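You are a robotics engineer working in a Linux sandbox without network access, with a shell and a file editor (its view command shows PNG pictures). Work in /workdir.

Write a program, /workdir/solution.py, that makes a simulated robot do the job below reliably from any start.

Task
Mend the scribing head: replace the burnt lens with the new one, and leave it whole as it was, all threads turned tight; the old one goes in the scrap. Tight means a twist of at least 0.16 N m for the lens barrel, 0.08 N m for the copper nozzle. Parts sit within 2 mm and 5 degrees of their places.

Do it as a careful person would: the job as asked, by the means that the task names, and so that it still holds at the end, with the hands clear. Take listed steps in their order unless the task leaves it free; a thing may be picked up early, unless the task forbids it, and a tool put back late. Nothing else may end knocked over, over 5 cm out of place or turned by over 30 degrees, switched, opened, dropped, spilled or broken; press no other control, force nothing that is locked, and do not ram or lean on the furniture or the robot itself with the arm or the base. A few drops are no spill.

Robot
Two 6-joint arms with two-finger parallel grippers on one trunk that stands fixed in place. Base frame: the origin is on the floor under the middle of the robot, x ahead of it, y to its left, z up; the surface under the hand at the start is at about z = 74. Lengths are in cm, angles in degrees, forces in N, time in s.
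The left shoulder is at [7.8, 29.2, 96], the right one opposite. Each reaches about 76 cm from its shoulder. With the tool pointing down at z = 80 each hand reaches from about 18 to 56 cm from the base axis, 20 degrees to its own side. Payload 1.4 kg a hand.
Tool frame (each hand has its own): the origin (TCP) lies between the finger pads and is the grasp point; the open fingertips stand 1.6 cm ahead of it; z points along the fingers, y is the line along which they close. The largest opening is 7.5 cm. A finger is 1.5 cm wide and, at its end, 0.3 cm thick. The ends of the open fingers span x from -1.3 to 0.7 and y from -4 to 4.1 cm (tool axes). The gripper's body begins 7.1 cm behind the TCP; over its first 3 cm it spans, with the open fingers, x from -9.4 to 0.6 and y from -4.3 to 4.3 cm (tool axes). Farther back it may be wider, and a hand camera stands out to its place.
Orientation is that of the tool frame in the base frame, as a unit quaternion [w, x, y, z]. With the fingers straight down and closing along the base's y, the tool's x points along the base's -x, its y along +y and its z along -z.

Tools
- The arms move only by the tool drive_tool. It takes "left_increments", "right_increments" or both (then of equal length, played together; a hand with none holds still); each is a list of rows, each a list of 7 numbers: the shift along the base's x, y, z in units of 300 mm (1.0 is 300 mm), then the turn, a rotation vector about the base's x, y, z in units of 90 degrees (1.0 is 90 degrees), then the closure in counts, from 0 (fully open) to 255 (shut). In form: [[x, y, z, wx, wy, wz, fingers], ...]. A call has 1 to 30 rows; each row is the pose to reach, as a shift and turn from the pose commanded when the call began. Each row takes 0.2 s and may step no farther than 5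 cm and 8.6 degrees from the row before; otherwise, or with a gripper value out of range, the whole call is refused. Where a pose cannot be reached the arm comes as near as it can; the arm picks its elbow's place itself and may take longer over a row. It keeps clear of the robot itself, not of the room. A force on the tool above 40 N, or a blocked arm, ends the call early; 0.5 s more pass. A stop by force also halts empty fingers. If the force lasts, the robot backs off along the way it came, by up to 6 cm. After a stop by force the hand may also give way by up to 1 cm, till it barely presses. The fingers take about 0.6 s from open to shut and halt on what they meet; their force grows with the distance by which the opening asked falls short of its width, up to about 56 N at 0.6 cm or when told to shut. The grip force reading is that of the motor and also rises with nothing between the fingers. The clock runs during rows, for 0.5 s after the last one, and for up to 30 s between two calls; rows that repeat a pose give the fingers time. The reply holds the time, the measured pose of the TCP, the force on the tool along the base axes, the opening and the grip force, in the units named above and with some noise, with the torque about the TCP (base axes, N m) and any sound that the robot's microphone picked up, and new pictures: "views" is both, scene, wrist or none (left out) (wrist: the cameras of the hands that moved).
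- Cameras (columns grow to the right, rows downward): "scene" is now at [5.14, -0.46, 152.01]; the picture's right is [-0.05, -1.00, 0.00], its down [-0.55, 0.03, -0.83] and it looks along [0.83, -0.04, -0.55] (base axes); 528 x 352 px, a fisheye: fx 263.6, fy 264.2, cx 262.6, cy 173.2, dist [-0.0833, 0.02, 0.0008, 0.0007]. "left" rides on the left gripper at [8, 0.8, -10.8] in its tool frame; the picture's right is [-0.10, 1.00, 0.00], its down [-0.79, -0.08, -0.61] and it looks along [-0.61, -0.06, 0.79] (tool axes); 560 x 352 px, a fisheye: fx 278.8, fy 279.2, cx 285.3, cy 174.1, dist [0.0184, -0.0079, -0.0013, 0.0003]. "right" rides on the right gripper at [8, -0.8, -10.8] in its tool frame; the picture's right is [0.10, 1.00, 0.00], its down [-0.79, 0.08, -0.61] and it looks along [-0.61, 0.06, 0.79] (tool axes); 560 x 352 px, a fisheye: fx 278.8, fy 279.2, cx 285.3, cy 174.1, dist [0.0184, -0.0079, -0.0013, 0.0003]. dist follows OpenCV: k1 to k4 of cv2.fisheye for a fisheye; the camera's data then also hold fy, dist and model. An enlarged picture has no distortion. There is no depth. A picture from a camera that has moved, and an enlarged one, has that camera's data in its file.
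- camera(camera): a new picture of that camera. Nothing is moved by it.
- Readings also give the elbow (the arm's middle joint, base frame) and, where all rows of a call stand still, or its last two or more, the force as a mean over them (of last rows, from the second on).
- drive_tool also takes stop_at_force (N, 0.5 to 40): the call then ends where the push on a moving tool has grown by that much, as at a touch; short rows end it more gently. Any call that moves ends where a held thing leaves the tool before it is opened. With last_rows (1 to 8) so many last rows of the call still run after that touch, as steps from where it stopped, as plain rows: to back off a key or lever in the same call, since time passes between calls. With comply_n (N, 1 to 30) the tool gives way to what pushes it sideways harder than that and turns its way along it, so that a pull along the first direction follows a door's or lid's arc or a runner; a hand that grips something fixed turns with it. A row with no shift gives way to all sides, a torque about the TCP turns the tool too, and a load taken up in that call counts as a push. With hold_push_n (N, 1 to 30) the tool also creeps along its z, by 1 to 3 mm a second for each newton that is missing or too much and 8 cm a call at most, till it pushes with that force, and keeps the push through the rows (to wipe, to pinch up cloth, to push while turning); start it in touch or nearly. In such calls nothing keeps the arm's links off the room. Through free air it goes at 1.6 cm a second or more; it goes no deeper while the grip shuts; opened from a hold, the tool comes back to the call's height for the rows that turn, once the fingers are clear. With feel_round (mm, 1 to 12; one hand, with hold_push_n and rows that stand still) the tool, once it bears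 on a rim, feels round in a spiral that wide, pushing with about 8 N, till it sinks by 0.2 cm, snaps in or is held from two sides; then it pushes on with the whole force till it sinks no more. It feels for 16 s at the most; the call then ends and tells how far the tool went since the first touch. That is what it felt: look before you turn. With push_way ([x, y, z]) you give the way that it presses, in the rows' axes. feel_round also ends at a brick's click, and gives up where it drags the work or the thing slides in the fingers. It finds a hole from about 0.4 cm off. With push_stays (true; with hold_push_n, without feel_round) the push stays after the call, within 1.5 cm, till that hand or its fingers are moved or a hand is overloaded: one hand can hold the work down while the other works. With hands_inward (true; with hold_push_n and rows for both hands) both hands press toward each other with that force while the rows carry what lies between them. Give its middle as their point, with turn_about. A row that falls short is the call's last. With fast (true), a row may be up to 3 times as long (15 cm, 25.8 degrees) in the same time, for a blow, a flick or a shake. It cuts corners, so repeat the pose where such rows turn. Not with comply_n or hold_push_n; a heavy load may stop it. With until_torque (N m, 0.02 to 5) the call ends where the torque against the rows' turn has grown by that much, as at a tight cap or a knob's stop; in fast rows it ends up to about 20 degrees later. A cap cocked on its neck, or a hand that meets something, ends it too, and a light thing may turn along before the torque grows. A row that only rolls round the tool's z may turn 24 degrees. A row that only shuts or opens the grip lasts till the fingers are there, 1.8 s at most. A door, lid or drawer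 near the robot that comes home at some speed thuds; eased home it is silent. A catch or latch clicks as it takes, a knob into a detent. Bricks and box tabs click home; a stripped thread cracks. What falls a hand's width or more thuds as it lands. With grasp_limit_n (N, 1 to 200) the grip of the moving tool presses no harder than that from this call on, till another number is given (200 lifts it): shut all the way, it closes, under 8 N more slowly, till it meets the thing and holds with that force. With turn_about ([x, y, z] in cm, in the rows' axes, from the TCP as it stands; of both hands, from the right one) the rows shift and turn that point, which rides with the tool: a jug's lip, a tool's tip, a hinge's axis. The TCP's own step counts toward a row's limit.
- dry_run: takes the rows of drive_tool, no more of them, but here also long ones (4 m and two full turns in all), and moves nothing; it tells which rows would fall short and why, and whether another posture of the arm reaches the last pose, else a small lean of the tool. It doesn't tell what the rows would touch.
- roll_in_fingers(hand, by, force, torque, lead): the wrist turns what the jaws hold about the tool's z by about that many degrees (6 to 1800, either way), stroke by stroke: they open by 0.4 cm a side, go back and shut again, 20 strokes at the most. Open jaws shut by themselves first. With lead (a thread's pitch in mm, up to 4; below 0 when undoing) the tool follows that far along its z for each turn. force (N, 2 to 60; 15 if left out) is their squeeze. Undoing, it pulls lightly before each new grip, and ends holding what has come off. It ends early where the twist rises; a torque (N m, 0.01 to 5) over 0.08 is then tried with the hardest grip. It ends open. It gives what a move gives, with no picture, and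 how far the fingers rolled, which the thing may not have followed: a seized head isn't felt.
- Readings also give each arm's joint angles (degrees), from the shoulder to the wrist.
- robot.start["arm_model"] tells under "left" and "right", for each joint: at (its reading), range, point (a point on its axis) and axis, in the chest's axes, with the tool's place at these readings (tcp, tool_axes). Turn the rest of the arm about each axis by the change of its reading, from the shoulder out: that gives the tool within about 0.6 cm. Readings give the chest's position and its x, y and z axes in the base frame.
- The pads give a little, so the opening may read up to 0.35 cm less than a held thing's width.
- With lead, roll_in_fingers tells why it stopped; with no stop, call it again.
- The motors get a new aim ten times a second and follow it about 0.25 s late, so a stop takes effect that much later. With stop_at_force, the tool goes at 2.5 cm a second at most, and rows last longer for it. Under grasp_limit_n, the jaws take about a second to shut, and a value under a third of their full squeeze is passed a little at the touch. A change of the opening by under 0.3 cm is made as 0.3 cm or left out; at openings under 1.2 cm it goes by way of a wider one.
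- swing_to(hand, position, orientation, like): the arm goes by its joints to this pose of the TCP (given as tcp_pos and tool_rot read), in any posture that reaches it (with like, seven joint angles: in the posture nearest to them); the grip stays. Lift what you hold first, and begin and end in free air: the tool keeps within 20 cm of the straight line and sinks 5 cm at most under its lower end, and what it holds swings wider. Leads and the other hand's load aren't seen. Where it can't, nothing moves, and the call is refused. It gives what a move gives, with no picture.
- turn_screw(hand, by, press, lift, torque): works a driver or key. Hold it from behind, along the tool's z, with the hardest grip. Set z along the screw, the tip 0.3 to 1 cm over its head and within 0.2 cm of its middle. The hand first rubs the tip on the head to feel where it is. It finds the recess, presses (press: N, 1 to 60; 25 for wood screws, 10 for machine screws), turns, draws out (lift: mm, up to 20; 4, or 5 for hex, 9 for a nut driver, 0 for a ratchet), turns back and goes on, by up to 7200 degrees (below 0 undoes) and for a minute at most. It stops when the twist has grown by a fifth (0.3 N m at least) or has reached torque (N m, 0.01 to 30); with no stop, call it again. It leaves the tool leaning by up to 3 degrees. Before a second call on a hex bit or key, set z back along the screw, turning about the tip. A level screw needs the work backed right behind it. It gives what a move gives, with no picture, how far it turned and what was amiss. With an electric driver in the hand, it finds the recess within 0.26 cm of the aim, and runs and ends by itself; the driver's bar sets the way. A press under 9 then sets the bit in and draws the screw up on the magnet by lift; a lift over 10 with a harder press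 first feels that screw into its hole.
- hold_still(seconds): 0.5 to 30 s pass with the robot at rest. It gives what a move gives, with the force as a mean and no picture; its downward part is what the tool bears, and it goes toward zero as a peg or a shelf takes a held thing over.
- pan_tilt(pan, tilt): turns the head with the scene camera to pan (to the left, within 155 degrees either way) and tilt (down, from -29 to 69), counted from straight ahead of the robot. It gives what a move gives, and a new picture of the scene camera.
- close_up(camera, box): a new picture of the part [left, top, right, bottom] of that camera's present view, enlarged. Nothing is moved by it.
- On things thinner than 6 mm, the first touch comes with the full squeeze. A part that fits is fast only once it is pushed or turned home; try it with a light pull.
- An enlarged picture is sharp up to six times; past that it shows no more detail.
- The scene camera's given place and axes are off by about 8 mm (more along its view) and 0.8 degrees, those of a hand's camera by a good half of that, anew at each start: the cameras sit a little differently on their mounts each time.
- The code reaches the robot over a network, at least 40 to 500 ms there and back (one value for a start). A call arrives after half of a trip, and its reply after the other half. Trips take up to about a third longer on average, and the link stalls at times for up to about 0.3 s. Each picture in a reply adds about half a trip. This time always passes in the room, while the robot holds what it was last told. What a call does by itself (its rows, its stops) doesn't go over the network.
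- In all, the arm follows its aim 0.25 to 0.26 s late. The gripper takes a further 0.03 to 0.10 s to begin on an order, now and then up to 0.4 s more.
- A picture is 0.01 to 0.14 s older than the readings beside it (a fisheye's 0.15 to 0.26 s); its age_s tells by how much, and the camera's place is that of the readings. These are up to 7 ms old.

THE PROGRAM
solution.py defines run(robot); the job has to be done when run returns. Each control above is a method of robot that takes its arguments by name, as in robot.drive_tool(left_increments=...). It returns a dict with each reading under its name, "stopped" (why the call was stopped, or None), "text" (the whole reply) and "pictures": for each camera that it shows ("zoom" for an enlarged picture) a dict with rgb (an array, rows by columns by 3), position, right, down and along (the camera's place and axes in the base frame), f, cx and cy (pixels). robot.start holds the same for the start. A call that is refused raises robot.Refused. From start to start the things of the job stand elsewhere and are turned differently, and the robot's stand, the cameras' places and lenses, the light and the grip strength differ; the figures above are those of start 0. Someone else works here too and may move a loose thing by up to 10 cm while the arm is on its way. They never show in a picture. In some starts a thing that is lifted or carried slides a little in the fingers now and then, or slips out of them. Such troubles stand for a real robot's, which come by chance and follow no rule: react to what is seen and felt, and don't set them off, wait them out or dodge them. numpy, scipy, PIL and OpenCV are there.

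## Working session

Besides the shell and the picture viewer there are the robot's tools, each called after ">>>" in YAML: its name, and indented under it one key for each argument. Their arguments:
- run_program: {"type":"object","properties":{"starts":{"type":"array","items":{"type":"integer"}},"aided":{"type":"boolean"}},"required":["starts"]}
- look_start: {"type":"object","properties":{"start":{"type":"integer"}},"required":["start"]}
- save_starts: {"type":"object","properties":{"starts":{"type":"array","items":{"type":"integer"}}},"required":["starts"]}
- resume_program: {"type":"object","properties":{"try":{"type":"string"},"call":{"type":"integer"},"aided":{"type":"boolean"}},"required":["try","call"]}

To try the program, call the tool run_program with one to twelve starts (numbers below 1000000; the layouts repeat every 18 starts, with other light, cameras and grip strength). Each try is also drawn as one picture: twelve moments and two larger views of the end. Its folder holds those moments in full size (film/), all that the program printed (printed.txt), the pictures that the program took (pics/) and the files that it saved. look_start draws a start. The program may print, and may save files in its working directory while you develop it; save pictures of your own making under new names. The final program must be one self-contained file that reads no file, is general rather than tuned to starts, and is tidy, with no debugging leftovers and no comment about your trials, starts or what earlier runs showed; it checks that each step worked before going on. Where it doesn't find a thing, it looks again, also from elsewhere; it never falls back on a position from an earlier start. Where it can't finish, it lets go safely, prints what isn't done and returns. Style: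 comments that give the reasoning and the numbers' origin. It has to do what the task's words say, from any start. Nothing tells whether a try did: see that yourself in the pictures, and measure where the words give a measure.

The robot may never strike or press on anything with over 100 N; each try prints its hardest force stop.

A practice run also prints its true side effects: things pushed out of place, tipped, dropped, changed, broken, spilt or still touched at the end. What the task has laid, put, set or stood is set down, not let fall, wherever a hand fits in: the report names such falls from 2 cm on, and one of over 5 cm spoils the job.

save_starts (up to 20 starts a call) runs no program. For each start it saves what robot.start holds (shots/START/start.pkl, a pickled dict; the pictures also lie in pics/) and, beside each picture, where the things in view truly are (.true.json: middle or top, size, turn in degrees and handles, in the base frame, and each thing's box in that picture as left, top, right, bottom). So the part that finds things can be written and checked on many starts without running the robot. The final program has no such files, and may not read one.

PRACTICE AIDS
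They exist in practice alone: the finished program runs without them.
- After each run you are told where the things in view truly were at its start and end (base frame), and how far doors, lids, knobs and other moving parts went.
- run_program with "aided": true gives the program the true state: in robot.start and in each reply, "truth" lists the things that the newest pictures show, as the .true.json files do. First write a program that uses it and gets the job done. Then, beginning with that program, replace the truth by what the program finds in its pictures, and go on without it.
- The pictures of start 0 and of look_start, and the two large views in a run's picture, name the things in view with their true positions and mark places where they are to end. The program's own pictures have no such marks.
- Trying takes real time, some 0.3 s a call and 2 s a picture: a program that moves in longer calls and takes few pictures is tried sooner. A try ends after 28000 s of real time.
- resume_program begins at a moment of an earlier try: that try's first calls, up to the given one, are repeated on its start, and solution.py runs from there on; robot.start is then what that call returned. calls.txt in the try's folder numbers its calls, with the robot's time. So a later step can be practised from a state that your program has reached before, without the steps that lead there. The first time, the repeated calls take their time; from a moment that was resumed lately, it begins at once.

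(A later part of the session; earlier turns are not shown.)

```bash
cd /workdir; cat src/a_geometry.py src/b_view.py
```

```text
"""Mend the scribing head: replace its burnt lens with the new one.

The head stands nozzle up. In its collar sits the lens, on that a spacer ring, a cover window and a gas
ring, and over them all is screwed the barrel, which carries the nozzle. The robot unscrews the barrel
and stands it on the bench, lifts out the pile of rings, puts in the new lens and the three rings, screws
the barrel on, twists both threads tight, and sets the burnt lens down in the scrap tray.

The arms' readings are off by more than the parts' play. So every part is measured by fitting its outline
to a hand camera's picture, and is steered by what that shows of it and of its seat. Each step is chosen
from where the parts were last seen, which also covers parts that have been moved or have slipped.
"""

import contextlib
import copy
import itertools

import cv2
import numpy as np
from scipy import ndimage
from scipy.spatial.transform import Rotation

UP = np.array([0.0, 0.0, 1.0])
BENCH = 74.0                # height of the bench top, from the task


class Trouble(Exception):
    """A step that could not be done, with the reason in words."""

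    patience = 5    # the job is given up when the same has happened so often


class Bump(Trouble):
    """The arm has run into something that is not on its map."""

    patience = 2


class Slip(Trouble):
    """A part has left the fingers, and may have come to lie in any way."""


# ---------------------------------------------------------------- geometry
# Lengths are in cm and angles in degrees; a pose is a 4 x 4 matrix.

def unit(v):
    v = np.asarray(v, float)
    return v / np.maximum(np.linalg.norm(v, axis=-1, keepdims=True), 1e-12)


def norm(v):
    return float(np.linalg.norm(v))


def rot(v):
    return Rotation.from_rotvec(np.array(v, float), degrees=True).as_matrix()


def rotvec(R):
    return Rotation.from_matrix(R).as_rotvec(degrees=True)


def pose(p=(0, 0, 0), R=np.eye(3)):
    T = np.zeros((*np.shape(R)[:-2], 4, 4))
    T[..., :3, :3], T[..., :3, 3], T[..., 3, 3] = R, p, 1
    return T


def inv(T):
    return pose(-T[:3, :3].T @ T[:3, 3], T[:3, :3].T)


def apply(T, P):
    return np.asarray(P, float) @ T[:3, :3].T + T[:3, 3]


def nudge(T, d):
    """T shifted by d[:3] and turned about its own origin by the rotation vector d[3:]."""
    return pose(T[:3, 3] + d[:3], rot(d[3:]) @ T[:3, :3])


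def gap(A, B):
    """The nudge that takes B to A."""
    return np.r_[A[:3, 3] - B[:3, 3], rotvec(A[:3, :3] @ B[:3, :3].T)]


def lifted(T, height):
    return pose(UP * height) @ T


def spin(angle, z=0.0):
    """A turn about a part's own axis, and a step along it."""
    return pose(UP * z, rot(np.multiply.outer(angle, UP)))


def standing(xy, yaw=0.0, z=BENCH):
    return pose([xy[0], xy[1], z], rot(UP * yaw))


def direction(v):
    """Which way a vector points, seen from above."""
    return float(np.degrees(np.arctan2(v[1], v[0])))


def yaw_of(T):
    return direction(T[:, 0])


def angle_between(a, b):
    return float(np.degrees(np.arccos(np.clip(unit(a) @ unit(b), -1, 1))))


def tilt_of(T):
    return angle_between(T[:3, 2], UP)


def apart(A, B):
    """How much two poses of a round part differ, with 8 degrees between the axes counted as a centimetre."""
    return max(norm((A - B)[:3, 3]), angle_between(A[:3, 2], B[:3, 2]) / 8)


def wrap(angle, period=360.0):
    return (angle + period / 2) % period - period / 2


def tool_pose(point, heading, lean=0.0):
    """Fingers down at `point`, the camera looking along `heading`, the tips swung forward by `lean`."""
    return pose(point, rot(UP * heading) @ rot([0, 180 - lean, 0]))


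def heading_of(T):
    return np.degrees(np.arctan2(-T[..., 0, 1], T[..., 1, 1]))


def holding(height, lean, back=0.0):
    """A hold, that is an upright part's pose in the tool frame: the pads, 1 cm ahead of the TCP, lie
    `height` above its underside and `back` short of its axis."""
    return inv(backed(tool_pose([-back, 0, height], 0, lean), 1.0))


def held_at(place, hold, heading):
    """The tool's pose that has a part at `place`, turned about the part's axis to come nearest to this heading."""
    wanted, closing = (spin(heading)[..., :3, 1] @ place[:3, :3]).T, hold[1, :3]       # the tool's y, in the part's frame
    return place @ spin(np.degrees(np.arctan2(wanted[1], wanted[0]) - np.arctan2(closing[1], closing[0]))) @ inv(hold)


def backed(T, distance):
    return T @ pose([0, 0, -distance])


def line(A, B, step=1.0, turn=8.0):
    """Poses on the straight way from A to B, without A."""
    d = gap(B, A)
    n = int(max(1, np.ceil(norm(d[:3]) / step), np.ceil(norm(d[3:]) / turn)))
    return [nudge(A, d * i / n) for i in range(1, n + 1)]


# ---------------------------------------------------------------- pictures

# Mixes of red, green and blue in which a material stands out from what lies beside it.
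SHADES = {
    "dark": (-1 / 3, -1 / 3, -1 / 3), "light": (1 / 3, 1 / 3, 1 / 3), "white": (0, 0.3, 0.7),
    "copper": (1, -0.3, -0.7), "brass": (0.3, 0.7, -1), "red": (1, -0.5, -0.5), "blue": (-1, 0, 1),
    "copper on red": (-0.3, 1, -0.7),
}
WHITE = list(SHADES).index("white")     # in shadow it is darker than the bench, so its edges count either way
# The hues of the coloured materials, in degrees. Brass has 40, but 21 where it mirrors the red tray.
HUES = {"red": (-15, 9), "copper": (10, 31), "brass": (18, 62), "blue": (-160, -120)}


class View:
    """A picture with its camera. Colours are divided by the bench's grey, which takes out light and cast."""

    def __init__(self, picture):
        self.rgb = picture["rgb"]
        self.size = np.array(self.rgb.shape[1::-1])
        axes = np.array([picture["right"], picture["down"], picture["along"]]).T
        self.given = pose(picture["position"], Rotation.from_matrix(axes).as_matrix())
        self.T = self.given
        self.focal = np.array([picture["f"], picture.get("fy", picture["f"])])
        self.centre = np.array([picture["cx"], picture["cy"]])
        self.fisheye = np.r_[np.array(picture["dist"])[::-1], 1.0] if picture.get("model") == "fisheye" else None
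        pixels = self.rgb[::4, ::4].reshape(-1, 3).astype(np.float32)
        level = pixels.mean(1)
        grey = (np.ptp(pixels, axis=1) < 0.25 * pixels.max(1)) & (level > 0.5 * np.percentile(level, 90))
        self.image = self.rgb / np.median(pixels[grey] if grey.any() else pixels + 1, axis=0)
        self.covers = []        # convex sets of points that hide what lies behind them
        self._shades, self._masks = {}, {}

    @property
    def eye(self):
        return self.T[:3, 3]

    def pix(self, P):
        c = apply(inv(self.T), np.atleast_2d(P))
        if self.fisheye is None:
            return c[:, :2] / np.maximum(c[:, 2:], 0.1) * self.focal + self.centre
        r = np.maximum(np.hypot(c[:, 0], c[:, 1]), 1e-9)
        a = np.arctan2(r, c[:, 2])
        return c[:, :2] * (a * np.polyval(self.fisheye, a * a) / r)[:, None] * self.focal + self.centre

    def rays(self, uv):
        m = (np.atleast_2d(uv) - self.centre) / self.focal
        if self.fisheye is not None:
            a = r = np.maximum(np.hypot(m[:, 0], m[:, 1]), 1e-9)
            for _ in range(8):
                a = r / np.polyval(self.fisheye, a * a)
            m = m * (np.tan(np.minimum(a, 1.5)) / r)[:, None]
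        return unit(np.c_[m, np.ones(len(m))]) @ self.T[:3, :3].T

    def onto(self, uv, z):
        """Where the rays of these pixels meet the level z."""
        rays = self.rays(uv)
        return self.eye + rays * ((z - self.eye[2]) / np.minimum(rays[:, 2:], -0.02))

    def scale(self, point):
        """Pixels to the centimetre at this point."""
        across = unit(np.cross(self.T[:3, 1], point - self.eye))
        return 10 * norm(np.diff(self.pix([point, point + 0.1 * across]), axis=0))

    def inside(self, uv, border=3):
        return ((uv > border) & (uv < self.size - 1 - border)).all(-1)

    def shade(self, name, blur=0.8):
        if (name, blur) not in self._shades:
            self._shades[name, blur] = cv2.GaussianBlur(self.image @ np.float32(SHADES[name]), (0, 0), blur)
        return self._shades[name, blur]

    def coloured(self, name, shaded=False):
        """1 at the pixels that have this material's colour, else 0."""
        if (name, shaded) not in self._masks:
            hue, saturation, value = cv2.split(cv2.cvtColor(cv2.GaussianBlur(self.image, (0, 0), 0.8), cv2.COLOR_RGB2HSV))
            if name == "white":     # it is 0.05 to 0.11 warmer than the bench, and in the shade as dark as 0.8
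                mask = (hue < 75) & (saturation > (0.035 if shaded else 0.045)) & (saturation < 0.25) & (value > (0.6 if shaded else 0.85))
            else:
                mask = (wrap(hue) > HUES[name][0]) & (wrap(hue) < HUES[name][1]) & (saturation > 0.35) & (value > 0.25)
            self._masks[name, shaded] = np.float32(mask)
        return self._masks[name, shaded]

    def values(self, image, points):
        """The values of an image of this view at those points that show."""
        uv = self.pix(points)
        return sample(image, uv[self.inside(uv) & ~self.behind(uv, self.covers)])

    def covered(self, solids):
        """The same view with more covers."""
        view = copy.copy(self)
        view.covers = self.covers + [solid for solid in solids if apply(inv(self.T), solid)[:, 2].min() > 1]
        return view

    def behind(self, uv, solids, border=3.0):
        """Which pixels fall on the outline of one of these convex sets of points, or near it."""
        hidden = np.zeros(len(uv), bool)
        for solid in solids:
            corners = cv2.convexHull(self.pix(solid).astype(np.float32))[:, 0].astype(float)
            sides = unit(np.roll(corners, -1, 0) - corners)
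            normals = np.c_[sides[:, 1], -sides[:, 0]]
            normals *= np.sign(((corners - corners.mean(0)) * normals).sum(1))[:, None]
            hidden |= (uv @ normals.T - (corners * normals).sum(1)).max(1) < border
        return hidden


def sample(image, uv):
    return ndimage.map_coordinates(image, [uv[..., 1], uv[..., 0]], order=1, mode="nearest")


# ---------------------------------------------------------------- fitting outlines to pictures
# An outline is a table with a row for each point on a part's visible edges: the point, the edge's
# direction, the way out of the material, and the index of the shade that falls off there.

def edge(shade, points, along, out):
    along, out = np.broadcast_to(along, points.shape), np.broadcast_to(out, points.shape)
    return np.c_[points, along, out, np.full(len(points), list(SHADES).index(shade))]


def arc(shade, radius, z, count, middle=0.0, half=np.pi, centre=(0, 0), side=1):
    a = middle + half * (2 * (np.arange(count) + 0.5) / max(count, 1) - 1)
    out = np.c_[np.cos(a), np.sin(a), np.zeros(count)]
    return edge(shade, out * radius + [*centre, z], np.cross(UP, out), side * out)


def bevel(shade, eye, start, end, out, radius, count):
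    """The silhouette of a rounded edge whose axis runs from start to end."""
    points = start + np.linspace(0.06, 0.94, count)[:, None] * (end - start)
    along = unit(end - start)
    normal = unit(np.cross(along, points - eye))
    normal *= np.sign(normal @ out)[:, None]
    return edge(shade, points + radius * normal, along, normal)


def placed(T, edges):
    edges = np.vstack(edges)
    return np.c_[apply(T, edges[:, :3]), edges[:, 3:6] @ T[:3, :3].T, edges[:, 6:9] @ T[:3, :3].T, edges[:, 9]]


def unhidden(view, edges, solids):
    uv = view.pix(edges[:, :3])
    return edges[view.inside(uv) & ~view.behind(uv, solids)]


def in_picture(view, edges):
    """The pixels of an outline, and its outward normals there."""
    uv = view.pix(edges[:, :3])
    along = unit(view.pix(edges[:, :3] + 0.01 * edges[:, 3:6]) - uv)
    normal = np.c_[along[:, 1], -along[:, 0]]
    out = view.pix(edges[:, :3] + 0.01 * edges[:, 6:9]) - uv
    return uv, normal * np.sign((out * normal).sum(1))[:, None]


def find_edges(view, edges, reach):
    """How far along each normal, within `reach` pixels, the shade falls most steeply, and whether it does."""
    uv, normal = in_picture(view, edges)
    steps = np.arange(-np.ceil(reach) - 1.5, np.ceil(reach) + 1.6, 0.5)
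    profile = np.zeros((len(uv), len(steps)))
    for index, shade in enumerate(SHADES):
        rows = edges[:, 9] == index
        if rows.any():
            profile[rows] = sample(view.shade(shade), uv[rows, None] + steps[:, None] * normal[rows, None])
    fall, steps = profile[:, :-2] - profile[:, 2:], steps[1:-1]
    fall = np.where(edges[:, 9:] == WHITE, np.abs(fall), fall)
    peak = (fall[:, 1:-1] >= fall[:, :-2]) & (fall[:, 1:-1] >= fall[:, 2:])
    # Near edges are favoured, and beyond a clear step more contrast counts for nothing.
    merit = np.minimum(fall[:, 1:-1], 0.12) * peak * np.exp(-0.5 * (steps[1:-1] / reach) ** 2)
    k, rows = merit.argmax(1) + 1, np.arange(len(uv))
    before, at, after = fall[rows, k - 1], fall[rows, k], fall[rows, k + 1]
    offset = steps[k] + 0.25 * np.clip((before - after) / np.minimum(before + after - 2 * at, -1e-6), -1, 1)
    return uv, normal, offset, merit.max(1) > 0.02      # 2 % of the bench's grey is above the grain


class Fit:
    """A part's pose in a view; `share` of its outline's `count` points was found there, `doubt` is the pose's covariance."""

    def __init__(self, T, share=0.0, count=0, doubt=None):
        self.T, self.share, self.count, self.doubt = T, share, count, doubt
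        self.score = count * (2 * share - 1)        # points found less points missed


def refine(view, outline, T, slack, reach, prior=None):
    """Pull outline(view, T) on to the picture's edges. `slack` is how far the pose may well lie from
    `prior` (shift and turn, in the base's axes), `reach` how far off the outline may be at first (cm)."""
    prior = T if prior is None else prior
    stiffness = np.diag(1 / np.square(slack))
    reach = max(3.0, reach * view.scale(T[:3, 3]))
    for reach in [*np.geomspace(reach, 3.0, 5), 2.5, 2.5]:
        edges = outline(view, T)
        if len(edges) < 12:
            return Fit(T)
        uv, normal, offset, found = find_edges(view, edges, reach)
        pull = np.stack([((view.pix(edges[:, :3] + 0.01 * e) - uv) * normal).sum(1) / 0.01 for e in np.eye(3)], 1)
        J = np.c_[pull, np.radians(np.cross(edges[:, :3] - T[:3, 3], pull))]
        step, strayed = np.zeros(6), gap(T, prior)
        for width in np.geomspace(reach, max(1.5, reach / 2.5), 4):
            # Neighbouring points err alike, so each counts as good to a quarter of the width only.
            miss = offset - J @ step
            weight = found / (1 + (2 * miss / width) ** 2) ** 2 / (width / 2) ** 2
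            information = J.T @ (J * weight[:, None]) + stiffness
            step = np.linalg.solve(information, J.T @ (weight * offset) - stiffness @ strayed)
        T = nudge(T, step)
    return Fit(T, float(np.mean(found & (np.abs(offset - J @ step) < 1.5))), len(edges), np.linalg.inv(information))


def search(view, outline, guesses, reach):
    """Slide each guess's outline over the picture by up to `reach` cm; the pose that suits the edges best."""
    best, best_score, slopes = guesses[0], -np.inf, {}
    for T in guesses:
        edges = outline(view, T)
        if len(edges) < 12:
            continue
        edges = edges[::max(1, len(edges) // 80)]
        middle = edges[:, :3].mean(0)
        uv, normal = in_picture(view, edges)
        span = reach * view.scale(middle)
        stride = int(np.clip(span / 22, 2, 5))
        count = int(span // stride)
        shifts = stride * np.mgrid[-count:count + 1, -count:count + 1].reshape(2, -1).T
        score = np.zeros(len(shifts))
        for index in np.unique(edges[:, 9]).astype(int):
            if (index, stride) not in slopes:
                slopes[index, stride] = np.gradient(view.shade(list(SHADES)[index], 0.7 * stride))
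            down, right = slopes[index, stride]
            rows = edges[:, 9] == index
            at = np.clip(np.round(uv[rows]).astype(int)[:, None] + shifts, 0, view.size - 1)
            gx, gy = right[at[..., 1], at[..., 0]], down[at[..., 1], at[..., 0]]
            fall = -(gx * normal[rows, :1] + gy * normal[rows, 1:])
            fall = np.abs(fall) if index == WHITE else fall
            # Edges that run another way count for little; a step of 20 % of the grey is a full one.
            score += np.clip(2 * fall - np.hypot(gx, gy), 0, 0.11 / stride).sum(0) * stride / len(edges)
        if score.max() > best_score:
            ray = view.rays(view.pix(middle) + shifts[score.argmax()])[0]
            best_score, best = score.max(), pose(view.eye + ray * norm(middle - view.eye) - middle) @ T
    return best
```

```bash
cd /workdir; cat src/c_parts.py
```

```text
# ---------------------------------------------------------------- the parts
# Dimensions were measured in enlarged hand-camera pictures. Each part's frame has its origin in the
# middle of its underside and z along its axis.

PLATE = np.array([4.19, 3.2, 0.83])     # half length, half width and height of the head's foot plate
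WASHERS = [(x, y) for x in (3.43, -3.43) for y in (2.4, -2.4)]
BLOCK, BLOCK_TOP = 2.37, 4.2            # half width and top of the block on the plate
COLLAR_R, COLLAR_TOP = 1.8, 5.2         # the brass collar on the block
SEAT = 4.8                              # underside of a lens that sits in the collar
RING_R, RING_H, MOUTH_R = 1.745, 1.8, 1.5       # the lenses and rings are all of one size
SPIGOT, PITCH = 0.4, 1.4                # each ring's narrower foot sinks into the ring below
SPIGOT_R, BORE_R = 1.4, 1.145           # it ends in a chamfer of 0.15 cm
RIM_TIGHT, RIM_FREE = 4.3, 4.6          # the barrel's rim above the bench: screwed home, and off its thread
THREAD = 1080                           # that is three turns, at 1 mm a turn
BARREL_R, BARREL_SHOULDER = 2.32, 6.88  # its knurled wall: radius and height
BARREL_BORE = 1.83                      # its radius inside a chamfer of 0.2 cm
NOZZLE_R, NOZZLE_FOOT, NOZZLE_SHOULDER, NOZZLE_TIP = 1.215, 8.22, 9.15, 10.2    # above the barrel's rim
CONE_R = (1.05, 0.18)                   # the nozzle's radius at its shoulder and its tip
TRAY_HALF, TRAY_H, TRAY_FLOOR = 5.93, 2.2, 0.4

BURNT, NEW = "burnt lens", "new lens"
ABOVE_LENS = ["spacer ring", "cover window", "gas ring"]        # from the bottom up, as on the leaflet
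RINGS = {BURNT: "brass", NEW: "brass", **dict(zip(ABOVE_LENS, ("white", "red", "blue")))}

# How far a thing's pose may lie from what is expected (cm, then degrees).
STANDING = [2, 2, 0.25, 0.8, 0.8, 5]
FROM_AFAR = [2, 2, 0.05, 1, 1, 5]
FREE = [0.5, 0.5, 0.5, 3, 3, 3]
TOPPLED = [1, 1, 1, 8, 8, 8]


def cylinder(T, radius, bottom, top):
    return apply(T, np.vstack([arc("dark", radius, z, 16)[:, :3] for z in (bottom, top)]))


def cuboid(T, half_x, half_y, bottom, top):
    return apply(T, [(x, y, z) for x in (half_x, -half_x) for y in (half_y, -half_y) for z in (bottom, top)])


def post_gap(points, radius, bottom, top):
    """About how far points are from a cylinder, in its frame."""
    return np.max([np.hypot(points[..., 0], points[..., 1]) - radius, bottom - points[..., 2], points[..., 2] - top], axis=0)


def box_gap(points, half):
    return (np.concatenate([np.abs(points[..., :2]), points[..., 2:]], -1) - half).max(-1)


def facing(view, T, radius):
    """The eye's bearing in the part's frame, and half the angle of a cylinder's wall that it sees."""
    eye = apply(inv(T), view.eye)
    return np.arctan2(eye[1], eye[0]), np.arccos(np.clip(radius / max(norm(eye[:2]), 1e-6), -0.95, 0.95))


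def beyond(view, T, z, up):
    """Whether the eye is above (`up` is 1) or below (-1) this height in a part's frame."""
    return up * (apply(inv(T), view.eye)[2] - z) > 0


def rim_outline(view, T, shade, radius, z, up, count, free=True):
    """What shows of a cylinder's upper or lower rim: the far side of a `free` end that faces the eye, else the near."""
    bearing, half = facing(view, T, radius)
    if free and beyond(view, T, z, up):
        bearing, half = bearing + np.pi, np.pi - half
    edges = arc(shade, radius, z, count, bearing, 0.93 * half)
    edges[:, 8] = up
    return placed(T, [edges])


def flank_outline(view, T, shade, radii, heights, count=6):
    """The two straight sides of a cylinder or cone that has these radii at these two heights."""
    radius = np.polyval(np.polyfit(heights, radii, 1), apply(inv(T), view.eye)[2])
    bearing, half = facing(view, T, radius)
    edges = []
    for out in arc(shade, 1, 0, 2, bearing, 2 * half)[:, :3]:
        start, end = np.outer(radii, out) + np.outer(heights, UP)
        edges.append(edge(shade, np.linspace(start, end, count + 2)[1:-1], unit(end - start), out))
    return placed(T, edges)


def box_outline(view, T, shade, half, radius, count, foot=True):
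    """The silhouette of a box with rounded edges: its near sides' feet and its far sides' tops."""
    eye, edges = apply(inv(T), view.eye), []
    for out in np.array([(1, 0, 0), (-1, 0, 0), (0, 1, 0), (0, -1, 0)], float):
        middle, along = out * (half - radius), np.cross(UP, out) * (half - radius)
        near = (eye - middle) @ out > 0
        middle = middle + UP * (0.75 * radius if near else half[2] - radius)
        if foot or not near:
            edges.append(bevel(shade, eye, middle - along, middle + along, out, radius, count))
    return edges


def base_outline(view, T):
    """The dark plate and block against the bench, and the washers."""
    plate = box_outline(view, T, "dark", PLATE, 0.12, 24)
    for centre in WASHERS:
        plate += [arc("dark", 0.164, 1.02, 8, centre=centre), arc("light", 0.34, 0.99, 12, centre=centre)]
    block = box_outline(view, T, "dark", np.array([BLOCK, BLOCK, BLOCK_TOP]), 0.12, 16, foot=False)
    return np.vstack([unhidden(view, placed(T, plate), [cuboid(T, BLOCK, BLOCK, PLATE[2], BLOCK_TOP)]),
                      unhidden(view, placed(T, block), [cuboid(T, *PLATE[:2], 0, PLATE[2])])])


def nozzle_outline(view, T):
    """The copper nozzle, in the barrel's frame: its knurled wall, and the cone where that stands out from it."""
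    wall = np.vstack([rim_outline(view, T, "copper", NOZZLE_R, NOZZLE_FOOT, -1, 24, free=False),
                      rim_outline(view, T, "copper", NOZZLE_R, NOZZLE_SHOULDER, 1, 24),
                      flank_outline(view, T, "copper", [NOZZLE_R] * 2, [NOZZLE_FOOT, NOZZLE_SHOULDER], 3)])
    tip = flank_outline(view, T, "copper", CONE_R, [NOZZLE_SHOULDER, NOZZLE_TIP])
    cone = np.vstack([cylinder(T, radius, z, z) for radius, z in zip(CONE_R, (NOZZLE_SHOULDER, NOZZLE_TIP))])
    edges = [unhidden(view, wall, [cone]), unhidden(view, tip, [cylinder(T, NOZZLE_R, NOZZLE_FOOT, NOZZLE_SHOULDER)])]
    if beyond(view, T, NOZZLE_TIP + 5, 1):
        edges.append(placed(T, [arc("dark", 0.075, NOZZLE_TIP, 6)]))
    edges = np.vstack(edges)
    uv, normal = in_picture(view, edges)
    before_tray = sample(view.coloured("red"), uv + normal * 0.15 * view.scale(apply(T, UP * NOZZLE_FOOT))) > 0.5
    edges[before_tray, 9] = list(SHADES).index("copper on red")
    return edges


def ring_outline(view, T, shade, radius=RING_R, foot=SPIGOT, top=RING_H, bare=True, stands_out=True):
    """A ring's wall against what lies around it, and its rims if it is `bare` of other rings. Its foot
    `stands_out` unless it sits on its own colour. Bevels take 0.02 cm off the edges."""
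    edges = [rim_outline(view, T, shade, radius - 0.015, foot + 0.02, -1, 24 * stands_out, free=False),
             flank_outline(view, T, shade, [radius] * 2, [foot, top])]
    if bare:
        edges.append(rim_outline(view, T, shade, radius - 0.03, top - 0.025, 1, 28))
    if bare and beyond(view, T, top + 3, 1):
        edges.append(placed(T, [arc(shade, radius - RING_R + MOUTH_R, top, 16, facing(view, T, radius)[0], 1.0, side=-1)]))
    return np.vstack(edges)


def underside_outline(view, T, shade):
    """The lower end of a ring that does not stand on it. Only this tells its top from its bottom."""
    spigot = np.vstack([rim_outline(view, T, shade, SPIGOT_R - 0.15, 0, -1, 28),
                        flank_outline(view, T, shade, [SPIGOT_R] * 2, [0.15, SPIGOT], 2)])
    shoulder = rim_outline(view, T, shade, RING_R - 0.02, SPIGOT + 0.02, -1, 24)
    edges = [unhidden(view, spigot, [cylinder(T, RING_R, SPIGOT, RING_H)]),
             unhidden(view, shoulder, [cylinder(T, SPIGOT_R, 0, SPIGOT)])]
    if beyond(view, T, -3, -1):
        edges.append(placed(T, [arc(shade, BORE_R, 0, 32, side=-1)]))
    return np.vstack(edges)


def wall_is(view, T, colour, radius, bottom, top):
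    """Whether a cylinder's near wall has this colour, as far as it shows."""
    bearing, _ = facing(view, T, radius)
    wall = np.vstack([arc("dark", radius, z, 9, bearing, 0.7)[:, :3] for z in np.linspace(bottom, top, 7)[2:5]])
    coloured = view.values(view.coloured(colour, shaded=True), apply(T, wall))
    return len(coloured) < 6 or coloured.mean() > 0.5


class Thing:
    """Something on the bench, with the pose T at which it was last seen. A subclass gives its `outline`,
    its `posts` (radius, bottom and top of the cylinders that hold it), and the `mark` by which it is
    spotted from afar (colour, height and width)."""

    yaws = [0]      # the turns in which it looks different
    seen = 0.6      # the share of its outline that shows it where it is expected: chance gets to about 0.5
    sure = 0.75     # and the share that tells it from all else in a picture
    rings = ()      # the lenses and rings that it holds, from the bottom up
    T = None
    floor = BENCH   # what it stands on
    hold = None     # its pose in the tool frame, while it is held
    toppled = False     # whether it has fallen and is yet to be stood on the bench
    settles = (0, 0)    # from what tilt it drops to rest when it is let go: on its foot, and on its side

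    @property
    def height(self):
        return max(top for _, _, top in self.posts())

    @property
    def centre(self):
        return apply(self.T, UP * self.height / 2)

    @property
    def inverted(self):
        """A part's pose when it is upside down, in the frame of its place."""
        return pose(UP * self.height, rot([180, 0, 0]))

    @property
    def lying(self):
        """And its poses on its side."""
        return [spin(turn) @ pose(UP * self.width / 2, rot([0, 90, 0])) @ spin(0, -self.height / 2) for turn in range(0, 360, 30)]

    def solids(self, T):
        return [cylinder(T, *post) for post in self.posts()]

    def gaps(self, points):
        return [post_gap(points, *post) for post in self.posts()]

    def distance(self, points):
        """About how far these points are from the thing; below zero inside it."""
        return np.min(self.gaps(apply(inv(self.T), points)), axis=0)

    def holds(self, part):
        return part is self or bool(set(self.rings) & set(part.rings))

    def seat(self, part):
        """How high on this thing a part's underside lies, or would lie if it were put on."""
        return PITCH * len([ring for ring in self.rings if ring not in part.rings])

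    def give(self, part):
        self.rings = [ring for ring in self.rings if ring not in part.rings]

    def take(self, part):
        self.rings = [*self.rings, *part.rings]

    def visible(self, view, T):
        return unhidden(view, self.outline(view, T), view.covers)

    def guess(self, view, T, reach, yaws):
        return search(view, self.visible, [T @ spin(yaw) for yaw in yaws], reach)

    def eased(self, hold, place):
        """A hold to set a fallen part down by. It arrives tilted, which spares the hand as much lean."""
        lean = wrap(np.degrees(np.arctan2(-hold[0, 2], -hold[2, 2])) + tilt_of(place), 180)
        tilt = np.clip(lean - np.clip(lean, -15, 35), *self.settles[tilt_of(place) > 45] * np.array([-1, 1])) * self.toppled
        middle = apply(hold, UP * self.height / 2)
        return pose(middle, rot([0, -tilt, 0])) @ pose(-middle) @ hold

    def rivals(self, view, T):
        """The poses that are easily mistaken for T."""
        return []

    def genuine(self, view, T):
        """Whether the colours at a pose that suits the outline are this thing's."""
        return True


class Tray(Thing):
    name = "scrap tray"
    yaws = range(0, 90, 6)
    sure = 0.4      # its label breaks the outline, and nothing else is so large and red

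    def posts(self):
        return [(1.35 * TRAY_HALF, 0, TRAY_H)]

    def solids(self, T):
        return [cuboid(T, TRAY_HALF, TRAY_HALF, 0, TRAY_H)]

    def gaps(self, points):
        outer = box_gap(points, [TRAY_HALF, TRAY_HALF, TRAY_H])
        return [np.maximum(outer, TRAY_HALF - 0.6 - np.abs(points[..., :2]).max(-1))]

    def mark(self):
        return "red", TRAY_H / 2, 2.4 * TRAY_HALF

    def outline(self, view, T):
        return placed(T, box_outline(view, T, "red", np.array([TRAY_HALF, TRAY_HALF, TRAY_H]), 0.2, 20))


class Barrel(Thing):
    """The barrel with the nozzle on it. Held 4.2 cm above its rim, the nozzle's tip just clears the palm."""

    name = "barrel"
    seen = 0.5      # it loses edges against the bench, but copper ones don't come by chance
    width, grip_height, grip_force = 2 * BARREL_R, 4.2, 45
    depth = SEAT + SPIGOT + 4 * PITCH - RIM_FREE        # how far it goes down over the stack

    def posts(self):
        return [(BARREL_R, 0, BARREL_SHOULDER), (NOZZLE_R, BARREL_SHOULDER, NOZZLE_TIP)]

    def holding(self, lean):
        return holding(self.grip_height, lean)

    def mark(self):
        return "copper", NOZZLE_SHOULDER, 2 * NOZZLE_R

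    def body(self, view, T):
        """What hides the nozzle from an eye that is nearer the open end."""
        return [cylinder(T, BARREL_R, 0, BARREL_SHOULDER)] * int(beyond(view, T, NOZZLE_FOOT, -1))

    def outline(self, view, T):
        """Grey metal hardly shows against the bench: what does is the nozzle, the rim before the head, and the dark bore."""
        if not self.toppled:
            rim = rim_outline(view, T, "light", BARREL_R, 0, -1, 30 * (T[2, 3] > BENCH + 3.5), free=False)
            return np.vstack([nozzle_outline(view, T), rim])
        edges = [unhidden(view, nozzle_outline(view, T), self.body(view, T)),
                 flank_outline(view, T, "light", [BARREL_R] * 2, [0, BARREL_SHOULDER], 8)]
        if beyond(view, T, -3, -1):
            near = facing(view, T, BARREL_R)[0]
            edges.append(placed(T, [arc("light", BARREL_BORE, 0.2, 20, near + np.pi, 1.5, side=-1),
                                    arc("light", BARREL_BORE + 0.17, 0, 16, near, 1.1, side=-1)]))
        return np.vstack(edges)

    def genuine(self, view, T):
        view = view.covered(self.body(view, T)) if self.toppled else view
        return wall_is(view, T, "copper", NOZZLE_R, NOZZLE_FOOT, NOZZLE_SHOULDER)


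class Pile(Thing):
    """One or more rings, nested from the bottom up. The fingers take the lowest, and the others ride on it."""

    # The fingertips end 0.7 cm under the grip: half a centimetre clear of the ring below.
    width, grip_height, grip_force, depth = 2 * RING_R, 1.6, 15, SPIGOT
    settles = (24, 11)      # half of what would tip it over

    def __init__(self, rings):
        self.rings = list(rings)

    @property
    def name(self):
        return self.rings[0] + " with what is on it" * (len(self.rings) > 1)

    def posts(self):
        return [(RING_R, SPIGOT, SPIGOT + PITCH * len(self.rings))]

    def holding(self, lean):
        """Fingers that come from the side or from below reach less far down the wall."""
        return holding(np.interp(abs(lean), [45, 135], [self.grip_height, RING_H + SPIGOT - self.grip_height]), lean)

    def mark(self):
        return RINGS[self.rings[-1]], PITCH * len(self.rings), 2.2 * RING_R

    def outline(self, view, T):
        in_collar = abs(T[2, 3] - BENCH - SEAT) < 0.7 and RINGS[self.rings[0]] == "brass"
        edges = [ring_outline(view, T @ spin(0, PITCH * level), RINGS[ring], bare=ring == self.rings[-1],
                              stands_out=level > 0 or not (in_collar or self.toppled))
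                 for level, ring in enumerate(self.rings)]
        if not self.toppled:
            return np.vstack(edges)
        # Fallen rings lie half in one another: an edge is hidden where another ring's colour lies inside it.
        edges = np.vstack([*edges, underside_outline(view, T, RINGS[self.rings[0]])])
        uv, normal = in_picture(view, edges)
        inside = uv - normal * 0.1 * view.scale(T[:3, 3])
        foreign = set(RINGS.values()) - {RINGS[ring] for ring in self.rings}
        return edges[sum((sample(view.coloured(colour), inside) for colour in foreign), np.zeros(len(edges))) < 0.5]

    def rivals(self, view, T):
        """A ring's wall has the same silhouette upside down, and turned half round about the line of sight."""
        middle = apply(T, UP * (RING_H + SPIGOT) / 2)
        turned = pose(middle, rot(180 * unit(middle - view.eye))) @ pose(-middle) @ T
        over = pose(UP * (RING_H + SPIGOT), rot([180, 0, 0]))
        return [T @ over, turned, turned @ over] if len(self.rings) == 1 else []

    def genuine(self, view, T):
        """The burnt glass is scorched orange from 0.5 to 1 cm off its middle; the new one is pale blue."""
        if not all(wall_is(view, T @ spin(0, PITCH * level), RINGS[ring], RING_R, SPIGOT, RING_H)
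                   for level, ring in enumerate(self.rings)):
            return False
        glass, eye = arc("dark", 0.75, 1.2, 24)[:, :3], apply(inv(T), view.eye)
        in_mouth = np.linalg.norm((glass + (eye - glass) * (RING_H - 1.2) / (eye[2] - 1.2))[:, :2], axis=1) < MOUTH_R - 0.1
        glass = view.values(view.shade("copper"), apply(T, glass[in_mouth & (eye[2] > RING_H)]))
        return self.rings[-1] not in (BURNT, NEW) or len(glass) < 12 or (np.median(glass) > 0.15) == (self.rings[-1] == BURNT)


class Thread:
    """A part that screws on to the head: its width, the height at which to grip it, the twist to give it
    and the push that keeps the head from turning along."""

    def __init__(self, name, width, height, torque, press):
        self.name, self.width, self.height, self.torque, self.press = name, width, height, torque, press
        self.undone = 0.0       # degrees
        self.tight = False      # whether it has been felt to be tight


class Head(Thing):
    """The base with its collar, the rings in the collar and the barrel, if that is on."""

    name = "head"
    yaws = range(0, 180, 6)

    def __init__(self, rings, barrel):
        self.rings, self.barrel = list(rings), barrel
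        # The torque reading errs by up to 0.1 N m, so each twist is well over what the task asks.
        self.thread = Thread("barrel", Barrel.width, RIM_TIGHT + Barrel.grip_height + 0.15, 0.45, 20)
        self.nozzle = Thread("nozzle", 2 * NOZZLE_R, RIM_TIGHT + NOZZLE_FOOT + 0.75, 0.2, 10)
        self.dragged = 0.0      # degrees by which the hand has turned the whole head
        self.askew = False      # whether its topmost part has to come off and go on anew

    @property
    def rim(self):
        return np.interp(self.thread.undone, [0, THREAD], [RIM_TIGHT, RIM_FREE])

    @property
    def top(self):
        """What shows on the base. The barrel hides the rings."""
        return self.barrel or (Pile(self.rings) if self.rings else None)

    def holds(self, part):
        return part is self.barrel or super().holds(part)

    def place(self, part):
        return self.T @ spin(0, self.seat(part))

    def seat(self, part):
        return self.rim if isinstance(part, Barrel) else SEAT + super().seat(part)

    def give(self, part):
        super().give(part)
        self.barrel, self.askew = None, False

    def take(self, part):
        super().take(part)
        part.toppled = False
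        self.barrel = part if isinstance(part, Barrel) else None

    def posts(self):
        posts, top = [(norm(PLATE[:2]), 0, PLATE[2]), (1.4 * BLOCK, 0, BLOCK_TOP), (COLLAR_R, BLOCK_TOP, COLLAR_TOP)], self.top
        return posts + [(radius, self.seat(top) + low, self.seat(top) + high) for radius, low, high in (top.posts() if top else [])]

    def gaps(self, points):
        """The gas fitting stands out from one end of the block, as far as the plate does."""
        return [box_gap(points, PLATE), box_gap(points, [PLATE[0], BLOCK, BLOCK_TOP - 1]),
                box_gap(points, [BLOCK, BLOCK, BLOCK_TOP]), *super().gaps(points)[2:]]

    def mark(self):
        if not self.top:
            return "brass", COLLAR_TOP, 2 * COLLAR_R
        colour, height, width = self.top.mark()
        return colour, self.seat(self.top) + height, width

    def outline(self, view, T):
        # Each layer hides what lies below it.
        edges, top = unhidden(view, base_outline(view, T), [cylinder(T, COLLAR_R, BLOCK_TOP, COLLAR_TOP)]), self.top
        edges = np.vstack([edges, ring_outline(view, T, "brass", COLLAR_R, BLOCK_TOP - 0.02, COLLAR_TOP, not top)])
        if top:
            seat = T @ spin(0, self.seat(top))
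            edges = np.vstack([unhidden(view, edges, top.solids(seat)), top.outline(view, seat)])
        return edges

    def genuine(self, view, T):
        return not self.top or self.top.genuine(view, T @ spin(0, self.seat(self.top)))

    def guess(self, view, T, reach, yaws):
        """A camera that is a few degrees off sees the nozzle beside its place, so it is sought by itself."""
        if reach < 2 or not self.barrel:
            return super().guess(view, T, reach, yaws)

        def base(view, T):
            edges = self.visible(view, T)
            return edges[apply(inv(T), edges[:, :3])[:, 2] < BLOCK_TOP + 0.05]

        foot = search(view, base, [T @ spin(yaw) for yaw in yaws], reach)
        barrel = search(view, nozzle_outline, [T @ spin(0, self.rim)], reach)
        axis = unit(apply(barrel, UP * NOZZLE_SHOULDER) - foot[:3, 3])
        return nudge(foot, np.r_[0, 0, 0, np.degrees(np.cross(foot[:3, 2], axis))])


def marks(view, thing):
    """Each patch in a picture that has the colour and size of a thing's mark, as the point where that would be."""
    colour, height, width = thing.mark()
    patches, _ = ndimage.label(ndimage.binary_closing(view.coloured(colour), iterations=2))
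    for rows, columns in ndimage.find_objects(patches):
        low, high = np.array([columns.start, rows.start]), np.array([columns.stop, rows.stop])
        mark = view.onto((low + high - 1) / 2, BENCH + height)[0]
        if view.inside(np.array([low, high])).all() and 0.4 < (high - low).max() / view.scale(mark) / width < 1.9:
            yield mark


def best_fit(view, thing, fits):
    """Of fits in different attitudes, the one that explains the most and neither lies in the bench nor floats over it."""
    fits = [fit for fit in fits if fit.score > 0 and thing.genuine(view, fit.T)
            and -1 < np.vstack(thing.solids(fit.T))[:, 2].min() - BENCH < 3]
    return max(fits, key=lambda fit: fit.score, default=Fit(thing.T))


def weigh_rivals(view, thing, fit, share=0.0):
    """The best of a fit and of those of its rivals that show this share of their outline."""
    rivals = [refine(view, thing.visible, T, TOPPLED, 0.3) for T in thing.rivals(view, fit.T)] if fit.score > 0 else []
    return best_fit(view, thing, [fit, *(rival for rival in rivals if rival.share > share)])


def fit_standing(view, thing, mark):
    """Fit a thing that stands with its mark about at this point."""
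    guess = thing.guess(view, standing(mark), max(2.0, thing.mark()[2] / 3), thing.yaws)
    slack = STANDING if view.eye[2] < BENCH + 55 else FROM_AFAR
    fit = refine(view, thing.visible, guess, slack, 0.4, standing(guess[:2, 3], yaw_of(guess)))
    return fit if thing.genuine(view, fit.T) else Fit(thing.T)


def fit_fallen(view, thing, mark):
    """Fit a part in any attitude, with its mark on the line of sight to this point. The attitudes tried
    lie some 30 degrees apart. Rings that lie on their side are loose, so a pile counts only if it stands."""
    tilts = zip(range(0, 181, 30), (1, 6, 10, 14, 10, 6, 1)) if len(thing.rings) < 2 else [(0, 1)]
    fits = []
    for R in (rot(UP * yaw) @ rot([0, tilt, 0]) for tilt, count in tilts for yaw in np.arange(count) * 360 / count):
        offset = R[:, 2] * (thing.mark()[1] - 0.3)
        height = offset[2] - np.vstack(thing.solids(pose(R=R)))[:, 2].min()
        guess = search(view, thing.visible, [pose(view.onto(view.pix(mark), BENCH + height)[0] - offset, R)], 1.3)
        if thing.genuine(view, guess):
            fits.append(refine(view, thing.visible, guess, [2, 2, 2, 20, 20, 20], 0.45))
    fits = [fit for fit in fits if len(thing.rings) < 2 or (tilt_of(fit.T) < 30 and fit.share > 0.8)]
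    return weigh_rivals(view, thing, best_fit(view, thing, fits))
```

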